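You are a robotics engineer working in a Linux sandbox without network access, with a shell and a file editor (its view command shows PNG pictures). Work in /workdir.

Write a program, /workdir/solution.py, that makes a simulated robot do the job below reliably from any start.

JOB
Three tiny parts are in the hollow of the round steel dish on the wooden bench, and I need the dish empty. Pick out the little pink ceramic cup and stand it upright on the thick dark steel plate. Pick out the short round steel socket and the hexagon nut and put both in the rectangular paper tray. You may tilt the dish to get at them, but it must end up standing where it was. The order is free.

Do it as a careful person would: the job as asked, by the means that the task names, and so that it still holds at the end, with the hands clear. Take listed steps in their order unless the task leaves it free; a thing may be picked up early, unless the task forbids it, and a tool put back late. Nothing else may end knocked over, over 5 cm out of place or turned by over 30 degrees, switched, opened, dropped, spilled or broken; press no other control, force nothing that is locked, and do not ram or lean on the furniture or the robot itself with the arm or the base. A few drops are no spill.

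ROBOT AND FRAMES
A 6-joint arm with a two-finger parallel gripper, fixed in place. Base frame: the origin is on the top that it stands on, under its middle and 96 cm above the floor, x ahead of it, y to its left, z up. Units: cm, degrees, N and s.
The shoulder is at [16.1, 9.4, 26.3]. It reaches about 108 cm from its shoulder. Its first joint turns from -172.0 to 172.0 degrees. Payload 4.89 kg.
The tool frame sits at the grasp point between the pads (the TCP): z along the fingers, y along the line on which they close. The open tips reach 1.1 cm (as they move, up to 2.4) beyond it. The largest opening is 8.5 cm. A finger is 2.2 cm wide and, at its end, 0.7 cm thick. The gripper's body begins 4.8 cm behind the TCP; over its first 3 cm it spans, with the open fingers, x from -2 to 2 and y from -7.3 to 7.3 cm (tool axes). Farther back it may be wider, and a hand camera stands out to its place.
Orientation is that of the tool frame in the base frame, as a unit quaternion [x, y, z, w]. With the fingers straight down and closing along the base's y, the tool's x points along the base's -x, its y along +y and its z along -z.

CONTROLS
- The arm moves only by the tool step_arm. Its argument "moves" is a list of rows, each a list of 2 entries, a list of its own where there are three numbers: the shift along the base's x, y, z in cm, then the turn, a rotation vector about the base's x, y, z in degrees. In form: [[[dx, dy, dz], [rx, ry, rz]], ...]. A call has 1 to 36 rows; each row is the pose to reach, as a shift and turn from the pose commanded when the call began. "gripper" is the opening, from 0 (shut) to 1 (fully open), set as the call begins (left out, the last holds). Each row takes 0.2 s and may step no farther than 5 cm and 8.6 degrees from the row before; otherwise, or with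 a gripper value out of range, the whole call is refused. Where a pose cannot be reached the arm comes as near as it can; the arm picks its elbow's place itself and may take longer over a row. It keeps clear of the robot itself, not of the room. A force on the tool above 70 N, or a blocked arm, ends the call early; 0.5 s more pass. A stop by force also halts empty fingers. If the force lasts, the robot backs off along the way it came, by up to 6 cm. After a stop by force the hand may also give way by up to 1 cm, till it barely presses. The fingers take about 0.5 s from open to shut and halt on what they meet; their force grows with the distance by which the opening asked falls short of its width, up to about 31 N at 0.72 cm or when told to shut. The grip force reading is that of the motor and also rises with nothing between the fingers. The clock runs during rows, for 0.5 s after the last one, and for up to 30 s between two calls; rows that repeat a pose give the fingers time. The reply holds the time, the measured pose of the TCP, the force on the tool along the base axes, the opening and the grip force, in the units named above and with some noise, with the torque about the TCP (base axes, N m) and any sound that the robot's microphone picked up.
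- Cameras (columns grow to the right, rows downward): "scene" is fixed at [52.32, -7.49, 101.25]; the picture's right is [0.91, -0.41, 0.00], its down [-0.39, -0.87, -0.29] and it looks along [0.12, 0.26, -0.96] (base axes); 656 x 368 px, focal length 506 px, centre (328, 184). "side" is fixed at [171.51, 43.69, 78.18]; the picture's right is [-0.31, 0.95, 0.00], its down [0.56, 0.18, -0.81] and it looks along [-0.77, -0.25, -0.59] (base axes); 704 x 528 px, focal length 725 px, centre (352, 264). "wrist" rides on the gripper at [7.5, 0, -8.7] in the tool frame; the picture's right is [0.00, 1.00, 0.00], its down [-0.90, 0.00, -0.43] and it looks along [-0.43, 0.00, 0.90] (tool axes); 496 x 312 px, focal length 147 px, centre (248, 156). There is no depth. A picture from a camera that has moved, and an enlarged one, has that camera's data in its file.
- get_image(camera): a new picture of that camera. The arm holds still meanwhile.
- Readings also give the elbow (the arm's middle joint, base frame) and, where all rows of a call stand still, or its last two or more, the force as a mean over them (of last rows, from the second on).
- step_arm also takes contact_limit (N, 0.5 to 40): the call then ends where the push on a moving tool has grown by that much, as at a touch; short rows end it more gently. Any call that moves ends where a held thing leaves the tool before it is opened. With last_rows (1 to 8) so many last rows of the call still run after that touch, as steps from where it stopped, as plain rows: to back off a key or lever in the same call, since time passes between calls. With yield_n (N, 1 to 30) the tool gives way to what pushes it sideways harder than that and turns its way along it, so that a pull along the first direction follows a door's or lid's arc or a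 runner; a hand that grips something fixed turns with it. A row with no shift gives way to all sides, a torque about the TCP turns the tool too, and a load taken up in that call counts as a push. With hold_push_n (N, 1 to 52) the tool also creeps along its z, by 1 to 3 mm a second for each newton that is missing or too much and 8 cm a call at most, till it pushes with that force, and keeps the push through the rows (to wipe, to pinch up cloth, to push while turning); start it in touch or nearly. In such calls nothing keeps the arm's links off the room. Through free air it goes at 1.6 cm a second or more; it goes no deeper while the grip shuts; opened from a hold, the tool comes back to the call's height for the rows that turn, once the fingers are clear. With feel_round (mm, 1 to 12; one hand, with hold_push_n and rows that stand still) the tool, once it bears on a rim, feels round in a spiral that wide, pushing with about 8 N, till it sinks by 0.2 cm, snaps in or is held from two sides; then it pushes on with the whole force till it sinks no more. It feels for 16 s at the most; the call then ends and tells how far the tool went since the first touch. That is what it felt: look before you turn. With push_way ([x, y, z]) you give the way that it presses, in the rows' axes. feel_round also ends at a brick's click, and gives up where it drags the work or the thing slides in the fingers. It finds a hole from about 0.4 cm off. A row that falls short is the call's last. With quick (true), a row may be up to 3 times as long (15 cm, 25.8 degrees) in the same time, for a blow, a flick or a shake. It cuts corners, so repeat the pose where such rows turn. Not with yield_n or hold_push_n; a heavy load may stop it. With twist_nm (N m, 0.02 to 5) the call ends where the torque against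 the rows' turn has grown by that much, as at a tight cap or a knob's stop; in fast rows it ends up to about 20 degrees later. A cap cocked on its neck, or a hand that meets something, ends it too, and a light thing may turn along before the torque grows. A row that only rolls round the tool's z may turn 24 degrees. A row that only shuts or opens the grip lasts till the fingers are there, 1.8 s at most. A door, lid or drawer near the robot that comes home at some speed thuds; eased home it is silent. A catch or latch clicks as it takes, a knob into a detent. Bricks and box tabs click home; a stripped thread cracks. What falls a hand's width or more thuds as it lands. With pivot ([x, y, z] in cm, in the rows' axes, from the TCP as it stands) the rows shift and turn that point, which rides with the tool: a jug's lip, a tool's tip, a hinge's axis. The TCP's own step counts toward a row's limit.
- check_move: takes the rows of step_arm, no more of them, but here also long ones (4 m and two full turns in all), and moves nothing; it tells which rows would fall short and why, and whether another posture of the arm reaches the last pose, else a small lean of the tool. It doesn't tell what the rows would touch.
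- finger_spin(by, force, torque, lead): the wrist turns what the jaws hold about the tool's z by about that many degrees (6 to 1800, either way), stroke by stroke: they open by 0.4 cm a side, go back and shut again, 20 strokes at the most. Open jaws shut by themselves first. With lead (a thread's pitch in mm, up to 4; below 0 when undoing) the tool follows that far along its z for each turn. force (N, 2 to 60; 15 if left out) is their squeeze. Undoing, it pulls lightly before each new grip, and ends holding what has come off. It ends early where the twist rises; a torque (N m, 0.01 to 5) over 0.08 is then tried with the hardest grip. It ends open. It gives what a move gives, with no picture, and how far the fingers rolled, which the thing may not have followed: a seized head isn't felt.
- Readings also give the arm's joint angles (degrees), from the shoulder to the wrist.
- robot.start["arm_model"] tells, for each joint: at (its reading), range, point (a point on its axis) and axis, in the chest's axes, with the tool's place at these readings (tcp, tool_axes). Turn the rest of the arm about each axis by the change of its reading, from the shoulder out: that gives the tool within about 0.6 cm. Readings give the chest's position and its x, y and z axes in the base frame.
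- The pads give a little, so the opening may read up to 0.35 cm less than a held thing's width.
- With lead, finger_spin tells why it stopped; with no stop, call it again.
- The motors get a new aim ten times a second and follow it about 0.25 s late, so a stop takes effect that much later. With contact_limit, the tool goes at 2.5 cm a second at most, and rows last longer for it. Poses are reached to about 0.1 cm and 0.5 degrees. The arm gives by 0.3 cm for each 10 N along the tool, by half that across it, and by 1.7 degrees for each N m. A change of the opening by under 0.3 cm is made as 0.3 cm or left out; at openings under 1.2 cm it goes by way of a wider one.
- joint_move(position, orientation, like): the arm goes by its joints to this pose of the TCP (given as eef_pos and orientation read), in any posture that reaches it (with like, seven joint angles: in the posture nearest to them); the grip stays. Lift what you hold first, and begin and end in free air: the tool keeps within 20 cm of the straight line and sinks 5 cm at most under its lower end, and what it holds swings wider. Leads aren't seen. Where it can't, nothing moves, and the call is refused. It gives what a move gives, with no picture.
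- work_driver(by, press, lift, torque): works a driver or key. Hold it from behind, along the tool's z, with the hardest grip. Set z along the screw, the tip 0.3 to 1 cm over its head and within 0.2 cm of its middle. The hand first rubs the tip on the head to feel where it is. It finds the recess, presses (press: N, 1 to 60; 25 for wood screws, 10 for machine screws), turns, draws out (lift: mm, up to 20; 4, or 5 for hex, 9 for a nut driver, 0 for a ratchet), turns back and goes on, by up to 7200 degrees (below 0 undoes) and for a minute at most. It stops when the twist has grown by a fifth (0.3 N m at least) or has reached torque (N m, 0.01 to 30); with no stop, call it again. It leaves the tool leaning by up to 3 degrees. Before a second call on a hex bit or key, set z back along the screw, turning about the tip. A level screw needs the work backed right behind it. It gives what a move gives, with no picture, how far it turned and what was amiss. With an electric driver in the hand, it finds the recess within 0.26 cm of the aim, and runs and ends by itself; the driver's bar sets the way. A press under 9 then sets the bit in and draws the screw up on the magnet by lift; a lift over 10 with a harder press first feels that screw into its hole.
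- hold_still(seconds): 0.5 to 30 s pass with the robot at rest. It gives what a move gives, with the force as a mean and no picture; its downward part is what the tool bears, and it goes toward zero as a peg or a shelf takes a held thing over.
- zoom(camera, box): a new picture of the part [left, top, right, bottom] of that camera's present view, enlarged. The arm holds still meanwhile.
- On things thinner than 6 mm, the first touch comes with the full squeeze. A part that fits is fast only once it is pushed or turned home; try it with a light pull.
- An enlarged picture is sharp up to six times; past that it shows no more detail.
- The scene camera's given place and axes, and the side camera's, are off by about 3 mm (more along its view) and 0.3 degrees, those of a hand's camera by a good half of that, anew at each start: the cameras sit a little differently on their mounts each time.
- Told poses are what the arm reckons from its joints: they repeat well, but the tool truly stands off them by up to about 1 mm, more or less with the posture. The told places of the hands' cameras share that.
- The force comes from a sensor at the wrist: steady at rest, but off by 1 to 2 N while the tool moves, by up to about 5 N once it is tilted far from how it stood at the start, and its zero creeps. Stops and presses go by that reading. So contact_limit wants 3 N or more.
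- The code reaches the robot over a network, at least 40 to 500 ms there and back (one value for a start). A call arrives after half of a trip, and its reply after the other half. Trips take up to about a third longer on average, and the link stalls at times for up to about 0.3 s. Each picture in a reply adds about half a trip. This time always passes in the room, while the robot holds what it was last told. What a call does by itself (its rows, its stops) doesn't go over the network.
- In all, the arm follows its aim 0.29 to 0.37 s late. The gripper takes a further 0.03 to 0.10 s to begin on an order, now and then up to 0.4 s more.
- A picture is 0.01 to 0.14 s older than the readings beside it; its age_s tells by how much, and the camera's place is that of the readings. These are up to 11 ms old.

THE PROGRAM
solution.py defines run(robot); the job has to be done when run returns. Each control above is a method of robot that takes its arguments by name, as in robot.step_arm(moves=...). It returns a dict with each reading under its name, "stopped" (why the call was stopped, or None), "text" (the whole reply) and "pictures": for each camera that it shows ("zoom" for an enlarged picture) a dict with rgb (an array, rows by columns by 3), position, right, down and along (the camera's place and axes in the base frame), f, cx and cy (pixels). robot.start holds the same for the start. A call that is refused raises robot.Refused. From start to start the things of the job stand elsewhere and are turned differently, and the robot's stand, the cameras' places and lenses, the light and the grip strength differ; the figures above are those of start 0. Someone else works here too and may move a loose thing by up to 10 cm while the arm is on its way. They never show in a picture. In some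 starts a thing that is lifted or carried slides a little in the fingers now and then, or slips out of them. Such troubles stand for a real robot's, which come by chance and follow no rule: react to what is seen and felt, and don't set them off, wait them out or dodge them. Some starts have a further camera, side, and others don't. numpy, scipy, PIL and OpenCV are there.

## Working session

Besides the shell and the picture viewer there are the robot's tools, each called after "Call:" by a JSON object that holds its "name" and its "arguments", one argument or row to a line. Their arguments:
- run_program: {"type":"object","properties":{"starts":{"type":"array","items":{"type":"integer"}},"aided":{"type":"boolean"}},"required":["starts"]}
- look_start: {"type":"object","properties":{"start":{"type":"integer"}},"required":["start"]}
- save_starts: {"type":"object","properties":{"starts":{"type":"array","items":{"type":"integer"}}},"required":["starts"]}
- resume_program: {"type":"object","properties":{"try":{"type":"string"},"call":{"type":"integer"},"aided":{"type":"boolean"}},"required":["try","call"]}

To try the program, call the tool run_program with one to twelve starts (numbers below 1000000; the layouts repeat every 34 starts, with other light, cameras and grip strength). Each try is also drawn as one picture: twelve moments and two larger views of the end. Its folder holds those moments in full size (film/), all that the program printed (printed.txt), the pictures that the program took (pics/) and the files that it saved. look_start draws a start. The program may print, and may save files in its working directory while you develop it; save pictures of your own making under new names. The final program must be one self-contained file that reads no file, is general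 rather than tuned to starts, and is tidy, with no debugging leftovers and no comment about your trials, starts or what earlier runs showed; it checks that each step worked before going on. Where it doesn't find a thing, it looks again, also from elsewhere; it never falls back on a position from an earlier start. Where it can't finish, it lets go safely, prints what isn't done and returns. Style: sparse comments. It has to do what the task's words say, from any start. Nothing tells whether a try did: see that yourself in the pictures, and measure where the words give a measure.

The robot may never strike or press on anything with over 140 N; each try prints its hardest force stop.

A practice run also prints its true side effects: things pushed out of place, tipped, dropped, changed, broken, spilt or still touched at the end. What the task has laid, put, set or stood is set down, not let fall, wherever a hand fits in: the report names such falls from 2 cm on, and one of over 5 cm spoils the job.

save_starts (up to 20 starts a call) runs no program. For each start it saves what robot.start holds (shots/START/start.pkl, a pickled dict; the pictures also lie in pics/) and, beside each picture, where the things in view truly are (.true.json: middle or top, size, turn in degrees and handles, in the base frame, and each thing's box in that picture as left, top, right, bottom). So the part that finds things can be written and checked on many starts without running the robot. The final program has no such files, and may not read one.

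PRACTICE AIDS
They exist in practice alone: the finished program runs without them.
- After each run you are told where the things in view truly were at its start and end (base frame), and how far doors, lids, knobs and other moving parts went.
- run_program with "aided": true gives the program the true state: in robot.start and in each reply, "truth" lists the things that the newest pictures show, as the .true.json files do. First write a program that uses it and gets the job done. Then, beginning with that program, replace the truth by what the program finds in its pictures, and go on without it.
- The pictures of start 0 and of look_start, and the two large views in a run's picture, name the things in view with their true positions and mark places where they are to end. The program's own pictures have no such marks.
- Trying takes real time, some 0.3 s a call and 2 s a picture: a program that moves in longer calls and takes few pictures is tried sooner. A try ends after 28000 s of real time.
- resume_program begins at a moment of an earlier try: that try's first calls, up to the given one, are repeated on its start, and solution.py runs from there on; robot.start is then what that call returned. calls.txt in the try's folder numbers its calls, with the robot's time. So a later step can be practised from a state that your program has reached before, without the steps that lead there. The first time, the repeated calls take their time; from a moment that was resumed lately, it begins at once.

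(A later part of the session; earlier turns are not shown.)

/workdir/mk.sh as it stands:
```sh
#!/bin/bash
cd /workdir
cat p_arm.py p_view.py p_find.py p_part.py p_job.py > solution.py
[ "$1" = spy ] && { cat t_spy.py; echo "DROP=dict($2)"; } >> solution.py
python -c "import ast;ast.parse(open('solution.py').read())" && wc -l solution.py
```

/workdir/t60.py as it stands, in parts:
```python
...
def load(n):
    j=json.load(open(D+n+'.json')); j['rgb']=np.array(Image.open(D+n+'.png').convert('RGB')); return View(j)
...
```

Call:
{"name": "run_program", "arguments": {
  "starts": [1224,1226,1228,1231,1234,1236,1238,1241,1242,1245,1249,1254],
  "aided": true
}}

```text
start 1224: the program ran to its end; ended at 265 s after 154 calls; force stops 0; side effects: none; picture: runs/046_start1224/film.png
truly, at the start (base frame, cm): ceramic nozzle middle [80.0, 22.0, -4.2], turned 0.0 degrees; thick steel plate middle [99.6, 21.0, -7.4], turned -114.0 degrees; socket middle [86.0, 20.0, -5.2], turned 0.0 degrees; paper tray middle [54.4, 13.0, -5.5], turned -35.0 degrees; nut middle [81.0, 17.0, -6.2], turned 0.0 degrees
truly, at the end (base frame, cm): ceramic nozzle middle [97.4, 22.0, -4.4], turned 46.0 degrees; thick steel plate middle [99.6, 21.0, -7.4], turned -114.0 degrees; socket middle [53.5, 11.2, -6.2], turned 43.0 degrees; paper tray middle [54.4, 13.0, -5.5], turned -35.0 degrees; nut middle [55.4, 14.4, -7.2], turned -5.0 degrees; steel parts dish middle [83.0, 20.0, -5.9], turned 0.0 degrees
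DROP ceramic nozzle 2 10
SLIDE ceramic nozzle put/approach [ 0.06 -0.04  0.69] [ 7.49 -0.69  5.74] at [83.1, 22.1, -4.2] tilt 0 w 0.0
The cup: it slipped from the fingers.
Done.

start 1226: the program ran to its end; ended at 544 s after 300 calls; force stops 0; side effects: none; picture: runs/046_start1226/film.png
truly, at the start (base frame, cm): ceramic nozzle middle [85.1, 17.0, -4.2], turned 0.0 degrees; thick steel plate middle [105.4, 12.6, -7.4], turned -93.0 degrees; socket middle [91.1, 15.0, -5.2], turned 0.0 degrees; paper tray middle [54.6, 18.4, -5.5], turned -139.0 degrees; nut middle [86.1, 12.0, -6.2], turned 0.0 degrees
truly, at the end (base frame, cm): ceramic nozzle middle [107.8, 12.2, -4.4], turned -50.0 degrees; thick steel plate middle [105.4, 12.6, -7.4], turned -93.0 degrees; socket middle [53.3, 19.9, -6.2], turned -48.0 degrees; paper tray middle [54.6, 18.4, -5.5], turned -139.0 degrees; nut middle [55.9, 16.9, -7.2], turned -108.0 degrees; steel parts dish middle [88.1, 15.0, -5.9], turned 0.0 degrees
DROP ceramic nozzle 8 11
SLIDE ceramic nozzle put/approach [-0.    0.04  0.82] [4.56 1.6  7.66] at [100.3, 13.9, -6.1] tilt 63 w 0.0
The cup: it slipped from the fingers.
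The cup: it is not seen where it was.
The socket: it slipped from the fingers.
The cup: it slipped from the fingers.
Done.

start 1228: the program ran to its end; ended at 359 s after 214 calls; force stops 0; side effects: none; picture: runs/046_start1228/film.png
truly, at the start (base frame, cm): ceramic nozzle middle [72.0, 0.3, -4.2], turned 0.0 degrees; thick steel plate middle [109.6, 11.5, -7.4], turned 40.0 degrees; socket middle [78.0, -1.7, -5.2], turned 0.0 degrees; paper tray middle [49.0, -14.0, -5.5], turned 157.0 degrees; nut middle [73.0, -4.7, -6.2], turned 0.0 degrees
truly, at the end (base frame, cm): ceramic nozzle middle [108.2, 13.5, -4.4], turned 107.0 degrees; thick steel plate middle [109.6, 11.5, -7.4], turned 40.0 degrees; socket middle [49.5, -12.4, -6.2], turned 70.0 degrees; paper tray middle [49.0, -14.0, -5.5], turned 157.0 degrees; nut middle [48.3, -15.8, -7.2], turned 7.0 degrees; steel parts dish middle [75.0, -1.7, -5.9], turned 0.0 degrees
DROP ceramic nozzle 13 20
SLIDE ceramic nozzle put/approach [0.1  0.03 0.82] [ 7.38 -4.97  7.26] at [97.8, 4.7, -7.1] tilt 90 w 0.0
The cup: it slipped from the fingers.
Done.

start 1231: the program ran to its end; ended at 245 s after 154 calls; force stops 0; side effects: none; picture: runs/046_start1231/film.png
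truly, at the start (base frame, cm): ceramic nozzle middle [77.0, 4.6, -4.2], turned 0.0 degrees; thick steel plate middle [89.5, 21.7, -7.4], turned 170.0 degrees; socket middle [83.0, 2.6, -5.2], turned 0.0 degrees; paper tray middle [57.4, -1.5, -5.5], turned -37.0 degrees; nut middle [78.0, -0.4, -6.2], turned 0.0 degrees; steel parts dish middle [80.0, 2.6, -5.9], turned 0.0 degrees; right fitting bench drawer middle [87.8, 14.6, -21.9], slid to 0.0 (shut 0.0, open 38.5)
truly, at the end (base frame, cm): ceramic nozzle middle [90.1, 24.1, -4.4], turned 54.0 degrees; thick steel plate middle [89.5, 21.7, -7.4], turned 170.0 degrees; socket middle [58.2, 0.0, -6.2], turned 61.0 degrees; paper tray middle [57.4, -1.5, -5.5], turned -37.0 degrees; nut middle [56.3, -3.1, -7.2], turned -6.0 degrees; steel parts dish middle [80.0, 2.6, -5.9], turned 0.0 degrees; right fitting bench drawer middle [87.8, 14.6, -21.9], slid to 0.0 (shut 0.0, open 38.5)
truly, parts that move: right fitting bench drawer slides from 0 (shut) to 385 (open) mm: 0 at the start, 0 to 0 on the way, 0 at the end
DROP ceramic nozzle 11 14
SLIDE ceramic nozzle put/approach [ 0.05 -0.01  0.49] [ 1.9  -2.27  6.95] at [88.6, 21.4, -4.4] tilt 0 w 0.0
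The cup: it slipped from the fingers.
Done.

start 1234: the program ran to its end; ended at 363 s after 215 calls; force stops 0; side effects: none; picture: runs/046_start1234/film.png
truly, at the start (base frame, cm): ceramic nozzle middle [41.4, -10.3, 3.8], turned -45.0 degrees; thick steel plate middle [56.8, -25.2, 0.6], turned -124.0 degrees; socket middle [44.3, -16.0, 2.8], turned -45.0 degrees; paper tray middle [37.3, 7.7, 2.5], turned -100.0 degrees; nut middle [38.6, -14.6, 1.8], turned -45.0 degrees; steel parts dish middle [42.1, -13.8, 2.1], turned -45.0 degrees
truly, at the end (base frame, cm): ceramic nozzle middle [59.2, -26.6, 3.6], turned -169.0 degrees; thick steel plate middle [56.9, -25.3, 0.6], turned -125.0 degrees; socket middle [35.2, 7.7, 1.8], turned -8.0 degrees; paper tray middle [37.3, 7.7, 2.5], turned -100.0 degrees; nut middle [38.9, 7.4, 0.8], turned -71.0 degrees; steel parts dish middle [42.1, -13.8, 2.1], turned -45.0 degrees
DROP ceramic nozzle 4 14
SLIDE ceramic nozzle put/approach [0.   0.02 0.44] [0.83 2.09 9.62] at [52.5, -16.4, 0.9] tilt 90 w 0.0
The cup: it slipped from the fingers.
The socket: it slid in the fingers.
Done.

start 1236: the program ran to its end; ended at 361 s after 251 calls; force stops 0; side effects: none; picture: runs/046_start1236/film.png
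truly, at the start (base frame, cm): ceramic nozzle middle [42.9, -11.8, 3.8], turned -45.0 degrees; thick steel plate middle [60.2, -20.1, 0.6], turned -144.0 degrees; socket middle [45.8, -17.4, 2.8], turned -45.0 degrees; paper tray middle [29.3, -25.0, 2.5], turned 20.0 degrees; nut middle [40.1, -16.0, 1.8], turned -45.0 degrees; measuring jug middle [65.3, -43.2, 7.3], turned 135.0 degrees; steel parts dish middle [43.6, -15.3, 2.1], turned -45.0 degrees
truly, at the end (base frame, cm): ceramic nozzle middle [61.9, -22.1, 3.6], turned 151.0 degrees; thick steel plate middle [60.2, -20.1, 0.6], turned -144.0 degrees; socket middle [29.7, -26.6, 1.8], turned -91.0 degrees; paper tray middle [29.3, -25.0, 2.5], turned 20.0 degrees; nut middle [28.6, -23.4, 0.8], turned -130.0 degrees; steel parts dish middle [43.6, -15.3, 2.1], turned -45.0 degrees; measuring jug middle [65.3, -43.2, 7.3], turned 135.0 degrees
DROP ceramic nozzle 5 12
SLIDE ceramic nozzle put/approach [-0.02 -0.    0.54] [ 5.37 -4.11  9.7 ] at [50.4, -19.8, 0.9] tilt 90 w 0.0
The cup: it slipped from the fingers.
The cup: it is not seen where it was.
Done.

start 1238: the program ran to its end; ended at 313 s after 172 calls; force stops 0; side effects: none; picture: runs/046_start1238/film.png
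truly, at the start (base frame, cm): ceramic nozzle middle [22.0, -26.4, 3.8], turned -90.0 degrees; thick steel plate middle [31.2, -50.4, 0.6], turned 67.0 degrees; socket middle [20.0, -32.4, 2.8], turned -90.0 degrees; paper tray middle [31.8, 1.1, 2.5], turned -180.0 degrees; nut middle [17.0, -27.4, 1.8], turned -90.0 degrees; measuring jug middle [15.6, -64.3, 7.3], turned 90.0 degrees; steel parts dish middle [20.0, -29.4, 2.1], turned -90.0 degrees; right fitting bench drawer middle [14.6, -32.8, -13.9], slid to 0.0 (shut 0.0, open 38.5)
truly, at the end (base frame, cm): ceramic nozzle middle [33.5, -51.3, 3.6], turned -12.0 degrees; thick steel plate middle [31.2, -50.4, 0.6], turned 67.0 degrees; socket middle [31.6, 3.0, 1.8], turned -29.0 degrees; paper tray middle [31.8, 1.1, 2.5], turned -180.0 degrees; nut middle [31.7, -0.7, 0.8], turned -149.0 degrees; steel parts dish middle [20.0, -29.4, 2.1], turned -90.0 degrees
truly, parts that move: right fitting bench drawer slides from 0 (shut) to 385 (open) mm: 0 at the start, 0 to 0 on the way, 0 at the end
DROP ceramic nozzle 1 15
SLIDE ceramic nozzle put/approach [0.03 0.01 0.57] [ 3.87 -3.52  6.76] at [22.7, -27.8, 3.8] tilt 0 w 0.0
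The cup: it slipped from the fingers.
MOVED socket [20.0, -32.4, 2.8] -> [17.1, -31.3, 2.8] tilt 0 in pick/close_in tcp [19.95, -32.25, 8.32]
The socket: it is not seen where it was.
Done.

start 1241: the program ran to its end; ended at 395 s after 231 calls; force stops 0; side effects: none; picture: runs/046_start1241/film.png
truly, at the start (base frame, cm): ceramic nozzle middle [72.0, -2.5, -4.2], turned 0.0 degrees; thick steel plate middle [105.1, 9.8, -7.4], turned 96.0 degrees; socket middle [78.0, -4.5, -5.2], turned 0.0 degrees; paper tray middle [50.8, -11.9, -5.5], turned 127.0 degrees; nut middle [73.0, -7.5, -6.2], turned 0.0 degrees
truly, at the end (base frame, cm): ceramic nozzle middle [102.7, 9.4, -4.4], turned 22.0 degrees; thick steel plate middle [105.1, 9.8, -7.4], turned 96.0 degrees; socket middle [52.1, -10.6, -6.2], turned 81.0 degrees; paper tray middle [50.8, -11.9, -5.5], turned 127.0 degrees; nut middle [49.0, -12.9, -6.8], turned -54.0 degrees; steel parts dish middle [75.0, -4.5, -5.9], turned 0.0 degrees
DROP ceramic nozzle 13 18
SLIDE ceramic nozzle put/approach [-0.03  0.08  0.75] [ 6.33 -1.77  6.72] at [97.0, 6.6, -5.6] tilt 0 w 0.0
The cup: it slipped from the fingers.
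MOVED socket [78.0, -4.5, -5.2] -> [75.5, -8.3, -5.2] tilt 0 in pick/close_in tcp [77.92, -4.61, 0.39]
The socket: it is not seen where it was.
SLIDE nut put/approach [ 0.01 -0.01  2.13] [ 2.44 -3.25  9.74] at [62.2, -15.1, -7.2] tilt 90 w 0.0
The nut: it slipped from the fingers.
Done.

start 1242: the program ran to its end; ended at 306 s after 180 calls; force stops 0; side effects: none; picture: runs/046_start1242/film.png
truly, at the start (base frame, cm): ceramic nozzle middle [61.2, -17.0, 3.8], turned -180.0 degrees; thick steel plate middle [19.4, -27.6, 0.6], turned -161.0 degrees; socket middle [55.2, -15.0, 2.8], turned -180.0 degrees; paper tray middle [78.5, -15.0, 2.5], turned -28.0 degrees; nut middle [60.2, -12.0, 1.8], turned -180.0 degrees; measuring jug middle [23.3, -10.6, 7.3], turned 0.0 degrees; bench grinder plug middle [-12.0, 28.3, 22.0], turned 0.0 degrees
truly, at the end (base frame, cm): ceramic nozzle middle [20.0, -29.7, 3.6], turned -121.0 degrees; thick steel plate middle [19.4, -27.6, 0.6], turned -161.0 degrees; socket middle [77.6, -16.8, 1.8], turned -104.0 degrees; paper tray middle [78.5, -15.0, 2.5], turned -28.0 degrees; nut middle [79.2, -13.4, 0.8], turned -178.0 degrees; steel parts dish middle [58.2, -15.0, 2.1], turned 180.0 degrees
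DROP ceramic nozzle 6 29
SLIDE ceramic nozzle put/approach [-0.12 -0.07  0.64] [-2.48  4.99  8.29] at [54.3, -22.9, 2.4] tilt 0 w 0.0
The cup: it slipped from the fingers.
Done.

start 1245: the program ran to its end; ended at 301 s after 176 calls; force stops 0; side effects: none; picture: runs/046_start1245/film.png
truly, at the start (base frame, cm): ceramic nozzle middle [77.2, 22.0, -4.2], turned 0.0 degrees; thick steel plate middle [103.6, 31.4, -7.4], turned -39.0 degrees; socket middle [83.2, 20.0, -5.2], turned 0.0 degrees; paper tray middle [72.0, 1.4, -5.5], turned 94.0 degrees; nut middle [78.2, 17.0, -6.2], turned 0.0 degrees
truly, at the end (base frame, cm): ceramic nozzle middle [101.8, 28.9, -4.4], turned 30.0 degrees; thick steel plate middle [103.6, 31.4, -7.4], turned -39.0 degrees; socket middle [70.1, 1.0, -6.2], turned -12.0 degrees; paper tray middle [72.0, 1.4, -5.5], turned 94.0 degrees; nut middle [73.8, 1.4, -7.2], turned -57.0 degrees; steel parts dish middle [80.2, 20.0, -5.9], turned 0.0 degrees; measuring jug middle [115.1, 15.6, -0.7], turned 180.0 degrees
DROP ceramic nozzle 7 14
SLIDE ceramic nozzle put/approach [-0.04  0.01  0.84] [ 9.02 -1.09  4.87] at [90.7, 25.9, -5.6] tilt 0 w 0.0
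The cup: it slipped from the fingers.
Done.

start 1249: the program ran to its end; ended at 262 s after 158 calls; force stops 0; side effects: none; picture: runs/046_start1249/film.png
truly, at the start (base frame, cm): ceramic nozzle middle [79.1, 17.0, -4.2], turned 0.0 degrees; thick steel plate middle [99.3, 9.7, -7.4], turned 72.0 degrees; socket middle [85.1, 15.0, -5.2], turned 0.0 degrees; paper tray middle [58.9, 22.2, -5.5], turned 36.0 degrees; nut middle [80.1, 12.0, -6.2], turned 0.0 degrees
truly, at the end (base frame, cm): ceramic nozzle middle [97.0, 10.6, -4.4], turned 37.0 degrees; thick steel plate middle [99.3, 9.7, -7.4], turned 72.0 degrees; socket middle [57.8, 23.7, -6.2], turned -63.0 degrees; paper tray middle [58.9, 22.2, -5.5], turned 36.0 degrees; nut middle [59.9, 20.6, -7.2], turned -114.0 degrees; steel parts dish middle [82.1, 15.0, -5.9], turned 0.0 degrees
DROP ceramic nozzle 9 11
SLIDE ceramic nozzle put/approach [-0.    0.04  0.66] [1.37 0.7  7.01] at [95.4, 11.1, -4.4] tilt 0 w 0.0
The cup: it slipped from the fingers.
Done.

start 1254: the program ran to its end; ended at 255 s after 155 calls; force stops 0; side effects: none; picture: runs/046_start1254/film.png
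truly, at the start (base frame, cm): ceramic nozzle middle [22.0, -35.5, 3.8], turned -90.0 degrees; thick steel plate middle [30.3, -62.8, 0.6], turned -115.0 degrees; socket middle [20.0, -41.5, 2.8], turned -90.0 degrees; paper tray middle [23.8, -19.1, 2.5], turned 165.0 degrees; nut middle [17.0, -36.5, 1.8], turned -90.0 degrees; bench grinder plug middle [-23.3, -87.0, 22.0], turned 90.0 degrees; measuring jug middle [15.6, -73.5, 7.3], turned 90.0 degrees; bench grinder cord middle [-16.9, -95.4, 4.0]; bench grinder wheels middle [5.6, -110.0, 12.5], turned to 0.0 degrees (shut 0.0, open 180.0)
truly, at the end (base frame, cm): ceramic nozzle middle [32.6, -64.0, 3.6], turned -33.0 degrees; thick steel plate middle [30.3, -62.8, 0.6], turned -115.0 degrees; socket middle [23.1, -20.5, 1.8], turned -119.0 degrees; paper tray middle [23.8, -19.1, 2.5], turned 165.0 degrees; nut middle [24.2, -17.0, 0.8], turned -163.0 degrees; steel parts dish middle [20.0, -38.5, 2.1], turned -90.0 degrees
truly, parts that move: bench grinder wheels turns from 0 (shut) to 180 (open) degrees: 0 at the start, 0 to 0 on the way, 0 at the end
DROP ceramic nozzle 15 17
SLIDE ceramic nozzle put/approach [0.07 0.03 0.44] [1.52 0.05 6.84] at [32.1, -62.6, 3.6] tilt 0 w 0.0
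The cup: it slipped from the fingers.
Done.
```

```bash
cd /workdir && ./mk.sh
```

```text
1243 solution.py
```

```bash
cd /workdir && python - <<'E'
import glob,pickle
for f in sorted(glob.glob('runs/046*/log.pkl')):
    t=pickle.load(open(f,'rb'))[-1]['truth']['ceramic nozzle']; print(f[5:-8],t['tilt'],end=' | ')
E
echo; grep -h "measure_hold  " runs/046*/trace.txt | awk '{print $3}' | sort | uniq -c; cp solution.py final_v3.py; md5sum solution.py; grep -c -i -E "truth|spy|pickle" solution.py; awk 'length>120' solution.py | wc -l
```

```text
046_start1224 0 | 046_start1226 0 | 046_start1228 0 | 046_start1231 0 | 046_start1234 0 | 046_start1236 0 | 046_start1238 0 | 046_start1241 0 | 046_start1242 0 | 046_start1245 0 | 046_start1249 0 | 046_start1254 0 | 
     91 .
      2 0.0
      1 1.69
      1 2.24
a0fb6361982c51c21dfe1e87f2891d7f  solution.py
0
0
```

Call:
{"name": "run_program", "arguments": {
  "starts": [3400,3401,3402,3403,3404,3405,3406,3407,3408,3409,3410,3411]
}}

```text
start 3400: the program ran to its end; ended at 213 s after 132 calls; force stops 0; side effects: none; picture: runs/047_start3400/film.png
truly, at the start (base frame, cm): ceramic nozzle middle [80.0, 22.0, -4.2], turned 0.0 degrees; thick steel plate middle [99.6, 21.0, -7.4], turned -114.0 degrees; socket middle [86.0, 20.0, -5.2], turned 0.0 degrees; paper tray middle [54.4, 13.0, -5.5], turned -35.0 degrees; nut middle [81.0, 17.0, -6.2], turned 0.0 degrees
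truly, at the end (base frame, cm): ceramic nozzle middle [97.4, 22.0, -4.4], turned 44.0 degrees; thick steel plate middle [99.6, 21.0, -7.4], turned -114.0 degrees; socket middle [53.5, 11.2, -6.2], turned 40.0 degrees; paper tray middle [54.4, 13.0, -5.5], turned -35.0 degrees; nut middle [55.3, 14.5, -7.2], turned -5.0 degrees; steel parts dish middle [83.0, 20.0, -5.9], turned 0.0 degrees
Done.

start 3401: the program ran to its end; ended at 226 s after 134 calls; force stops 0; side effects: none; picture: runs/047_start3401/film.png
truly, at the start (base frame, cm): ceramic nozzle middle [72.0, 25.7, -4.2], turned 0.0 degrees; thick steel plate middle [94.1, 5.3, -7.4], turned -163.0 degrees; socket middle [78.0, 23.7, -5.2], turned 0.0 degrees; paper tray middle [65.6, -2.4, -5.5], turned -128.0 degrees; nut middle [73.0, 20.7, -6.2], turned 0.0 degrees
truly, at the end (base frame, cm): ceramic nozzle middle [94.8, 3.0, -4.4], turned 33.0 degrees; thick steel plate middle [94.1, 5.3, -7.4], turned -163.0 degrees; socket middle [63.9, -1.3, -6.2], turned -55.0 degrees; paper tray middle [65.6, -2.4, -5.5], turned -128.0 degrees; nut middle [66.9, -3.4, -7.2], turned -98.0 degrees; steel parts dish middle [75.0, 23.7, -5.9], turned 0.0 degrees; right fitting bench drawer middle [82.8, 14.6, -21.9], slid to 0.0 (shut 0.0, open 38.5)
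truly, parts that move: right fitting bench drawer slides from 0 (shut) to 385 (open) mm: 0 at the start, 0 to 0 on the way, 0 at the end
Done.

start 3402: the program ran to its end; ended at 241 s after 136 calls; force stops 0; side effects: none; picture: runs/047_start3402/film.png
truly, at the start (base frame, cm): ceramic nozzle middle [85.1, 17.0, -4.2], turned 0.0 degrees; thick steel plate middle [105.4, 12.6, -7.4], turned -93.0 degrees; socket middle [91.1, 15.0, -5.2], turned 0.0 degrees; paper tray middle [54.6, 18.4, -5.5], turned -139.0 degrees; nut middle [86.1, 12.0, -6.2], turned 0.0 degrees; steel parts dish middle [88.1, 15.0, -5.9], turned 0.0 degrees
truly, at the end (base frame, cm): ceramic nozzle middle [103.0, 12.9, -4.4], turned 27.0 degrees; thick steel plate middle [105.4, 12.6, -7.4], turned -93.0 degrees; socket middle [53.3, 19.9, -6.2], turned -58.0 degrees; paper tray middle [54.6, 18.4, -5.5], turned -139.0 degrees; nut middle [55.8, 17.0, -7.2], turned -109.0 degrees; steel parts dish middle [88.1, 15.0, -5.9], turned 0.0 degrees
Done.

start 3403: the program ran to its end; ended at 255 s after 154 calls; force stops 0; side effects: none; picture: runs/047_start3403/film.png
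truly, at the start (base frame, cm): ceramic nozzle middle [72.0, 3.8, -4.2], turned 0.0 degrees; thick steel plate middle [102.5, 11.9, -7.4], turned 18.0 degrees; socket middle [78.0, 1.8, -5.2], turned 0.0 degrees; paper tray middle [55.5, -11.4, -5.5], turned -17.0 degrees; nut middle [73.0, -1.2, -6.2], turned 0.0 degrees; steel parts dish middle [75.0, 1.8, -5.9], turned 0.0 degrees
truly, at the end (base frame, cm): ceramic nozzle middle [100.6, 8.5, -4.4], turned 36.0 degrees; thick steel plate middle [102.5, 11.9, -7.4], turned 18.0 degrees; socket middle [55.8, -10.0, -6.2], turned 72.0 degrees; paper tray middle [55.5, -11.4, -5.5], turned -18.0 degrees; nut middle [54.9, -13.2, -7.2], turned 13.0 degrees; steel parts dish middle [75.0, 1.8, -5.9], turned 0.0 degrees
The nut: it is not seen where it was.
Done.

start 3404: the program ran to its end; ended at 244 s after 132 calls; force stops 0; side effects: none; picture: runs/047_start3404/film.png
truly, at the start (base frame, cm): ceramic nozzle middle [72.0, 0.3, -4.2], turned 0.0 degrees; thick steel plate middle [109.6, 11.5, -7.4], turned 40.0 degrees; socket middle [78.0, -1.7, -5.2], turned 0.0 degrees; paper tray middle [49.0, -14.0, -5.5], turned 157.0 degrees; nut middle [73.0, -4.7, -6.2], turned 0.0 degrees; steel parts dish middle [75.0, -1.7, -5.9], turned 0.0 degrees
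truly, at the end (base frame, cm): ceramic nozzle middle [105.8, 11.6, -4.4], turned 38.0 degrees; thick steel plate middle [109.6, 11.5, -7.4], turned 40.0 degrees; socket middle [49.4, -12.3, -6.2], turned 69.0 degrees; paper tray middle [49.0, -14.0, -5.5], turned 157.0 degrees; nut middle [48.3, -15.7, -7.2], turned 7.0 degrees; steel parts dish middle [75.0, -1.7, -5.9], turned 0.0 degrees
Done.

start 3405: the program ran to its end; ended at 418 s after 256 calls; force stops 0; side effects: none; picture: runs/047_start3405/film.png
truly, at the start (base frame, cm): ceramic nozzle middle [77.0, 15.7, -4.2], turned 0.0 degrees; thick steel plate middle [100.6, 28.8, -7.4], turned -50.0 degrees; socket middle [83.0, 13.7, -5.2], turned 0.0 degrees; paper tray middle [68.9, -9.7, -5.5], turned 50.0 degrees; nut middle [78.0, 10.7, -6.2], turned 0.0 degrees
truly, at the end (base frame, cm): ceramic nozzle middle [98.7, 27.0, -4.4], turned 35.0 degrees; thick steel plate middle [100.6, 28.8, -7.4], turned -50.0 degrees; socket middle [70.8, -11.2, -6.2], turned 49.0 degrees; paper tray middle [68.9, -9.7, -5.5], turned 50.0 degrees; nut middle [82.1, 4.8, -6.2], turned 92.0 degrees; steel parts dish middle [81.0, 10.0, -5.9], turned -1.0 degrees; right fitting bench drawer middle [87.8, 14.6, -21.9], slid to 0.0 (shut 0.0, open 38.5); measuring jug middle [115.0, 9.3, -0.7], turned 180.0 degrees
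truly, parts that move: right fitting bench drawer slides from 0 (shut) to 385 (open) mm: 0 at the start, 0 to 0 on the way, 0 at the end
The socket: it slipped from the fingers.
The nut: it slipped from the fingers.
The nut: it slipped from the fingers.
The nut: the fingers missed it.
The nut: the fingers missed it.
The nut: the fingers missed it.
The nut: the fingers missed it.
The nut: the fingers missed it.
The nut: the fingers missed it.
Not in place: nut.

start 3406: the program ran to its end; ended at 239 s after 132 calls; force stops 0; side effects: none; picture: runs/047_start3406/film.png
truly, at the start (base frame, cm): ceramic nozzle middle [91.0, 12.0, -4.2], turned 0.0 degrees; thick steel plate middle [109.4, 7.7, -7.4], turned -92.0 degrees; socket middle [97.0, 10.0, -5.2], turned 0.0 degrees; paper tray middle [55.0, 0.9, -5.5], turned -98.0 degrees; nut middle [92.0, 7.0, -6.2], turned 0.0 degrees
truly, at the end (base frame, cm): ceramic nozzle middle [106.7, 7.9, -4.4], turned 36.0 degrees; thick steel plate middle [109.4, 7.7, -7.4], turned -92.0 degrees; socket middle [52.9, 1.1, -6.2], turned -15.0 degrees; paper tray middle [55.0, 0.9, -5.5], turned -97.0 degrees; nut middle [56.6, 0.6, -7.2], turned -68.0 degrees; steel parts dish middle [94.0, 10.0, -5.9], turned 0.0 degrees
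Done.

start 3407: the program ran to its end; ended at 211 s after 132 calls; force stops 0; side effects: none; picture: runs/047_start3407/film.png
truly, at the start (base frame, cm): ceramic nozzle middle [77.0, 4.6, -4.2], turned 0.0 degrees; thick steel plate middle [89.5, 21.7, -7.4], turned 170.0 degrees; socket middle [83.0, 2.6, -5.2], turned 0.0 degrees; paper tray middle [57.4, -1.5, -5.5], turned -37.0 degrees; nut middle [78.0, -0.4, -6.2], turned 0.0 degrees
truly, at the end (base frame, cm): ceramic nozzle middle [89.8, 23.9, -4.4], turned 47.0 degrees; thick steel plate middle [89.5, 21.7, -7.4], turned 170.0 degrees; socket middle [56.1, -3.0, -6.2], turned 60.0 degrees; paper tray middle [57.4, -1.5, -5.5], turned -37.0 degrees; nut middle [58.5, -0.1, -7.2], turned -6.0 degrees; steel parts dish middle [80.0, 2.6, -5.9], turned 0.0 degrees
Done.

start 3408: the program ran to its end; ended at 243 s after 136 calls; force stops 0; side effects: none; picture: runs/047_start3408/film.png
truly, at the start (base frame, cm): ceramic nozzle middle [72.0, 17.0, -4.2], turned 0.0 degrees; thick steel plate middle [100.5, 27.0, -7.4], turned 141.0 degrees; socket middle [78.0, 15.0, -5.2], turned 0.0 degrees; paper tray middle [51.0, 7.3, -5.5], turned -98.0 degrees; nut middle [73.0, 12.0, -6.2], turned 0.0 degrees; steel parts dish middle [75.0, 15.0, -5.9], turned 0.0 degrees
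truly, at the end (base frame, cm): ceramic nozzle middle [96.5, 26.9, -4.4], turned 47.0 degrees; thick steel plate middle [100.5, 27.0, -7.4], turned 141.0 degrees; socket middle [53.0, 7.0, -6.2], turned -18.0 degrees; paper tray middle [51.0, 7.3, -5.5], turned -98.0 degrees; nut middle [49.0, 7.5, -7.2], turned -69.0 degrees; steel parts dish middle [75.0, 15.0, -5.9], turned 0.0 degrees
Done.

start 3409: the program ran to its end; ended at 238 s after 132 calls; force stops 0; side effects: none; picture: runs/047_start3409/film.png
truly, at the start (base frame, cm): ceramic nozzle middle [82.3, 12.0, -4.2], turned 0.0 degrees; thick steel plate middle [109.5, 18.1, -7.4], turned -177.0 degrees; socket middle [88.3, 10.0, -5.2], turned 0.0 degrees; paper tray middle [47.9, -5.2, -5.5], turned 126.0 degrees; nut middle [83.3, 7.0, -6.2], turned 0.0 degrees
truly, at the end (base frame, cm): ceramic nozzle middle [105.1, 15.2, -4.4], turned 39.0 degrees; thick steel plate middle [109.5, 18.1, -7.4], turned -177.0 degrees; socket middle [46.2, -6.2, -6.2], turned 26.0 degrees; paper tray middle [47.9, -5.2, -5.5], turned 126.0 degrees; nut middle [49.2, -4.2, -7.2], turned -24.0 degrees; steel parts dish middle [85.3, 10.0, -5.9], turned 0.0 degrees; right fitting bench drawer middle [82.8, 4.6, -21.9], slid to 0.0 (shut 0.0, open 38.5)
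truly, parts that move: right fitting bench drawer slides from 0 (shut) to 385 (open) mm: 0 at the start, 0 to 0 on the way, 0 at the end
Done.

start 3410: the program ran to its end; ended at 235 s after 136 calls; force stops 0; side effects: none; picture: runs/047_start3410/film.png
truly, at the start (base frame, cm): ceramic nozzle middle [41.4, -10.3, 3.8], turned -45.0 degrees; thick steel plate middle [56.8, -25.3, 0.6], turned -124.0 degrees; socket middle [44.2, -16.0, 2.8], turned -45.0 degrees; paper tray middle [37.2, 7.7, 2.5], turned -100.0 degrees; nut middle [38.6, -14.6, 1.8], turned -45.0 degrees
truly, at the end (base frame, cm): ceramic nozzle middle [58.8, -26.7, 3.6], turned 8.0 degrees; thick steel plate middle [56.8, -25.3, 0.6], turned -124.0 degrees; socket middle [38.8, 7.1, 1.8], turned -27.0 degrees; paper tray middle [37.2, 7.7, 2.5], turned -100.0 degrees; nut middle [35.3, 7.9, 0.8], turned -70.0 degrees; steel parts dish middle [42.1, -13.9, 2.1], turned -45.0 degrees; right fitting bench drawer middle [33.4, -12.9, -13.9], slid to 0.0 (shut 0.0, open 38.5)
truly, parts that move: right fitting bench drawer slides from 0 (shut) to 385 (open) mm: 0 at the start, 0 to 0 on the way, 0 at the end; left fitting bench drawer slides from 0 (shut) to 385 (open) mm: 0 at the start, 0 to 0 on the way, 0 at the end
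Done.

start 3411: the program ran to its end; ended at 239 s after 134 calls; force stops 0; side effects: none; picture: runs/047_start3411/film.png
truly, at the start (base frame, cm): ceramic nozzle middle [85.7, 22.0, -4.2], turned 0.0 degrees; thick steel plate middle [102.6, 22.9, -7.4], turned 94.0 degrees; socket middle [91.7, 20.0, -5.2], turned 0.0 degrees; paper tray middle [57.3, 5.5, -5.5], turned 166.0 degrees; nut middle [86.7, 17.0, -6.2], turned 0.0 degrees
truly, at the end (base frame, cm): ceramic nozzle middle [100.1, 22.8, -4.4], turned 33.0 degrees; thick steel plate middle [102.6, 22.9, -7.4], turned 94.0 degrees; socket middle [57.5, 7.3, -6.2], turned 68.0 degrees; paper tray middle [57.3, 5.5, -5.5], turned 166.0 degrees; nut middle [56.8, 3.7, -7.2], turned 17.0 degrees; steel parts dish middle [88.7, 20.0, -5.9], turned 0.0 degrees; right fitting bench drawer middle [82.8, 14.6, -21.9], slid to 0.0 (shut 0.0, open 38.5)
truly, parts that move: right fitting bench drawer slides from 0 (shut) to 385 (open) mm: 0 at the start, 0 to 0 on the way, 0 at the end
Done.
```

Call:
{"name": "run_program", "arguments": {
  "starts": [3412,3413,3414,3415,3416,3417,3418,3419,3420,3421]
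}}

```text
start 3412: the program ran to its end; ended at 222 s after 132 calls; force stops 0; side effects: none; picture: runs/048_start3412/film.png
truly, at the start (base frame, cm): ceramic nozzle middle [42.9, -11.8, 3.8], turned -45.0 degrees; thick steel plate middle [60.2, -20.1, 0.6], turned -144.0 degrees; socket middle [45.8, -17.4, 2.8], turned -45.0 degrees; paper tray middle [29.3, -25.0, 2.5], turned 20.0 degrees; nut middle [40.1, -16.0, 1.8], turned -45.0 degrees; steel parts dish middle [43.6, -15.3, 2.1], turned -45.0 degrees; measuring jug middle [65.3, -43.2, 7.3], turned 135.0 degrees
truly, at the end (base frame, cm): ceramic nozzle middle [61.5, -22.2, 3.6], turned 13.0 degrees; thick steel plate middle [60.2, -20.1, 0.6], turned -144.0 degrees; socket middle [28.5, -23.3, 1.8], turned -88.0 degrees; paper tray middle [29.3, -25.0, 2.5], turned 20.0 degrees; nut middle [29.8, -26.7, 0.8], turned -130.0 degrees; steel parts dish middle [43.6, -15.3, 2.1], turned -45.0 degrees; measuring jug middle [65.3, -43.2, 7.3], turned 135.0 degrees
Done.

start 3413: the program ran to its end; ended at 224 s after 151 calls; force stops 0; side effects: none; picture: runs/048_start3413/film.png
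truly, at the start (base frame, cm): ceramic nozzle middle [78.6, 22.0, -4.2], turned 0.0 degrees; thick steel plate middle [96.0, 27.6, -7.4], turned 99.0 degrees; socket middle [84.6, 20.0, -5.2], turned 0.0 degrees; paper tray middle [55.2, 12.1, -5.5], turned 121.0 degrees; nut middle [79.6, 17.0, -6.2], turned 0.0 degrees
truly, at the end (base frame, cm): ceramic nozzle middle [93.5, 27.4, -4.4], turned 49.0 degrees; thick steel plate middle [96.0, 27.6, -7.4], turned 99.0 degrees; socket middle [56.6, 12.8, -6.8], turned 120.0 degrees; paper tray middle [55.2, 12.1, -5.5], turned 121.0 degrees; nut middle [52.2, 13.3, -7.2], turned -29.0 degrees; steel parts dish middle [81.6, 20.0, -5.9], turned 0.0 degrees
The socket: it slipped from the fingers.
Done.

start 3414: the program ran to its end; ended at 368 s after 206 calls; force stops 0; side effects: none; picture: runs/048_start3414/film.png
truly, at the start (base frame, cm): ceramic nozzle middle [22.0, -26.4, 3.8], turned -90.0 degrees; thick steel plate middle [31.2, -50.4, 0.6], turned 67.0 degrees; socket middle [20.0, -32.4, 2.8], turned -90.0 degrees; paper tray middle [31.8, 1.1, 2.5], turned -180.0 degrees; nut middle [17.0, -27.4, 1.8], turned -90.0 degrees
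truly, at the end (base frame, cm): ceramic nozzle middle [33.5, -51.3, 3.6], turned -31.0 degrees; thick steel plate middle [31.2, -50.4, 0.6], turned 67.0 degrees; socket middle [31.7, 1.1, 1.8], turned 85.0 degrees; paper tray middle [31.8, 1.1, 2.5], turned -180.0 degrees; nut middle [34.1, 2.8, 0.8], turned -180.0 degrees; steel parts dish middle [20.0, -29.4, 2.1], turned -90.0 degrees
truly, parts that move: right fitting bench drawer slides from 0 (shut) to 385 (open) mm: 0 at the start, 0 to 0 on the way, 0 at the end
The socket: it slipped from the fingers.
The socket: it slipped from the fingers.
Done.

start 3415: the program ran to its end; ended at 206 s after 138 calls; force stops 0; side effects: none; picture: runs/048_start3415/film.png
truly, at the start (base frame, cm): ceramic nozzle middle [72.0, 27.0, -4.2], turned 0.0 degrees; thick steel plate middle [93.6, 15.4, -7.4], turned 88.0 degrees; socket middle [78.0, 25.0, -5.2], turned 0.0 degrees; paper tray middle [49.7, 15.4, -5.5], turned 42.0 degrees; nut middle [73.0, 22.0, -6.2], turned 0.0 degrees; steel parts dish middle [75.0, 25.0, -5.9], turned 0.0 degrees
truly, at the end (base frame, cm): ceramic nozzle middle [90.9, 15.7, -4.4], turned 41.0 degrees; thick steel plate middle [93.6, 15.4, -7.4], turned 88.0 degrees; socket middle [51.0, 14.1, -6.2], turned -66.0 degrees; paper tray middle [49.7, 15.4, -5.5], turned 42.0 degrees; nut middle [48.5, 16.7, -7.2], turned -108.0 degrees; steel parts dish middle [75.0, 25.0, -5.9], turned 0.0 degrees
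Done.

start 3416: the program ran to its end; ended at 230 s after 136 calls; force stops 0; side effects: none; picture: runs/048_start3416/film.png
truly, at the start (base frame, cm): ceramic nozzle middle [81.2, 22.0, -4.2], turned 0.0 degrees; thick steel plate middle [102.8, 21.5, -7.4], turned -88.0 degrees; socket middle [87.2, 20.0, -5.2], turned 0.0 degrees; paper tray middle [53.2, 13.4, -5.5], turned 21.0 degrees; nut middle [82.2, 17.0, -6.2], turned 0.0 degrees
truly, at the end (base frame, cm): ceramic nozzle middle [100.3, 21.4, -4.4], turned 33.0 degrees; thick steel plate middle [102.8, 21.5, -7.4], turned -88.0 degrees; socket middle [52.5, 15.1, -6.2], turned -85.0 degrees; paper tray middle [53.2, 13.4, -5.5], turned 21.0 degrees; nut middle [53.8, 11.6, -7.2], turned -129.0 degrees; steel parts dish middle [84.2, 20.0, -5.9], turned 0.0 degrees
Done.

start 3417: the program ran to its end; ended at 201 s after 132 calls; force stops 0; side effects: none; picture: runs/048_start3417/film.png
truly, at the start (base frame, cm): ceramic nozzle middle [72.0, -2.5, -4.2], turned 0.0 degrees; thick steel plate middle [105.1, 9.8, -7.4], turned 96.0 degrees; socket middle [78.0, -4.5, -5.2], turned 0.0 degrees; paper tray middle [50.8, -11.9, -5.5], turned 127.0 degrees; nut middle [73.0, -7.5, -6.2], turned 0.0 degrees; steel parts dish middle [75.0, -4.5, -5.9], turned 0.0 degrees
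truly, at the end (base frame, cm): ceramic nozzle middle [102.6, 9.4, -4.4], turned 25.0 degrees; thick steel plate middle [105.1, 9.8, -7.4], turned 96.0 degrees; socket middle [49.1, -13.0, -6.2], turned 40.0 degrees; paper tray middle [50.8, -11.9, -5.5], turned 127.0 degrees; nut middle [52.2, -10.9, -7.2], turned -22.0 degrees; steel parts dish middle [75.0, -4.5, -5.9], turned 0.0 degrees
truly, parts that move: right fitting bench drawer slides from 0 (shut) to 385 (open) mm: 0 at the start, 0 to 0 on the way, 0 at the end
Done.

start 3418: the program ran to its end; ended at 275 s after 154 calls; force stops 0; side effects: none; picture: runs/048_start3418/film.png
truly, at the start (base frame, cm): ceramic nozzle middle [61.2, -17.0, 3.8], turned -180.0 degrees; thick steel plate middle [19.4, -27.6, 0.6], turned -161.0 degrees; socket middle [55.2, -15.0, 2.8], turned -180.0 degrees; paper tray middle [78.5, -15.0, 2.5], turned -28.0 degrees; nut middle [60.2, -12.0, 1.8], turned -180.0 degrees; measuring jug middle [23.3, -10.6, 7.3], turned 0.0 degrees
truly, at the end (base frame, cm): ceramic nozzle middle [20.5, -30.0, 3.6], turned 171.0 degrees; thick steel plate middle [19.4, -27.6, 0.6], turned -161.0 degrees; socket middle [77.6, -16.7, 1.8], turned -58.0 degrees; paper tray middle [78.5, -15.0, 2.5], turned -28.0 degrees; nut middle [79.3, -13.4, 0.8], turned -178.0 degrees; steel parts dish middle [58.2, -15.0, 2.1], turned -180.0 degrees
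truly, parts that move: right fitting bench drawer slides from 0 (shut) to 385 (open) mm: 0 at the start, 0 to 0 on the way, 0 at the end
The socket: it is not seen where it was.
Done.

start 3419: the program ran to its end; ended at 265 s after 134 calls; force stops 0; side effects: none; picture: runs/048_start3419/film.png
truly, at the start (base frame, cm): ceramic nozzle middle [72.0, 15.6, -4.2], turned 0.0 degrees; thick steel plate middle [95.1, 27.5, -7.4], turned -23.0 degrees; socket middle [78.0, 13.6, -5.2], turned 0.0 degrees; paper tray middle [65.0, -6.0, -5.5], turned 155.0 degrees; nut middle [73.0, 10.6, -6.2], turned 0.0 degrees
truly, at the end (base frame, cm): ceramic nozzle middle [94.2, 25.2, -4.4], turned 46.0 degrees; thick steel plate middle [95.1, 27.5, -7.4], turned -23.0 degrees; socket middle [64.1, -7.5, -6.2], turned 54.0 degrees; paper tray middle [65.0, -6.0, -5.5], turned 155.0 degrees; nut middle [65.8, -4.5, -7.2], turned 4.0 degrees; steel parts dish middle [75.0, 13.6, -5.9], turned 0.0 degrees; right fitting bench drawer middle [82.8, 14.6, -21.9], slid to 0.0 (shut 0.0, open 38.5)
truly, parts that move: right fitting bench drawer slides from 0 (shut) to 385 (open) mm: 0 at the start, 0 to 0 on the way, 0 at the end
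Done.

start 3420: the program ran to its end; ended at 235 s after 132 calls; force stops 0; side effects: none; picture: runs/048_start3420/film.png
truly, at the start (base frame, cm): ceramic nozzle middle [76.7, 22.0, -4.2], turned 0.0 degrees; thick steel plate middle [93.8, 20.0, -7.4], turned -90.0 degrees; socket middle [82.7, 20.0, -5.2], turned 0.0 degrees; paper tray middle [46.7, 28.8, -5.5], turned 108.0 degrees; nut middle [77.7, 17.0, -6.2], turned 0.0 degrees; steel parts dish middle [79.7, 20.0, -5.9], turned 0.0 degrees
truly, at the end (base frame, cm): ceramic nozzle middle [91.3, 20.1, -4.4], turned 44.0 degrees; thick steel plate middle [93.8, 20.0, -7.4], turned -90.0 degrees; socket middle [48.3, 29.0, -6.2], turned 9.0 degrees; paper tray middle [46.7, 28.8, -5.5], turned 108.0 degrees; nut middle [44.9, 28.2, -7.2], turned -42.0 degrees; steel parts dish middle [79.7, 20.0, -5.9], turned 0.0 degrees
Done.

start 3421: the program ran to its end; ended at 267 s after 169 calls; force stops 0; side effects: none; picture: runs/048_start3421/film.png
truly, at the start (base frame, cm): ceramic nozzle middle [77.2, 22.0, -4.2], turned 0.0 degrees; thick steel plate middle [103.6, 31.4, -7.4], turned -39.0 degrees; socket middle [83.2, 20.0, -5.2], turned 0.0 degrees; paper tray middle [72.0, 1.4, -5.5], turned 94.0 degrees; nut middle [78.2, 17.0, -6.2], turned 0.0 degrees
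truly, at the end (base frame, cm): ceramic nozzle middle [101.8, 28.9, -4.4], turned 48.0 degrees; thick steel plate middle [103.6, 31.4, -7.4], turned -39.0 degrees; socket middle [73.6, 1.3, -6.7], turned -86.0 degrees; paper tray middle [72.0, 1.4, -5.5], turned 94.0 degrees; nut middle [71.8, 3.8, -7.2], turned -117.0 degrees; steel parts dish middle [80.2, 20.0, -5.9], turned 0.0 degrees; measuring jug middle [115.1, 15.6, -0.7], turned 180.0 degrees
The socket: it is not seen where it was.
The socket: it slipped from the fingers.
Done.
```

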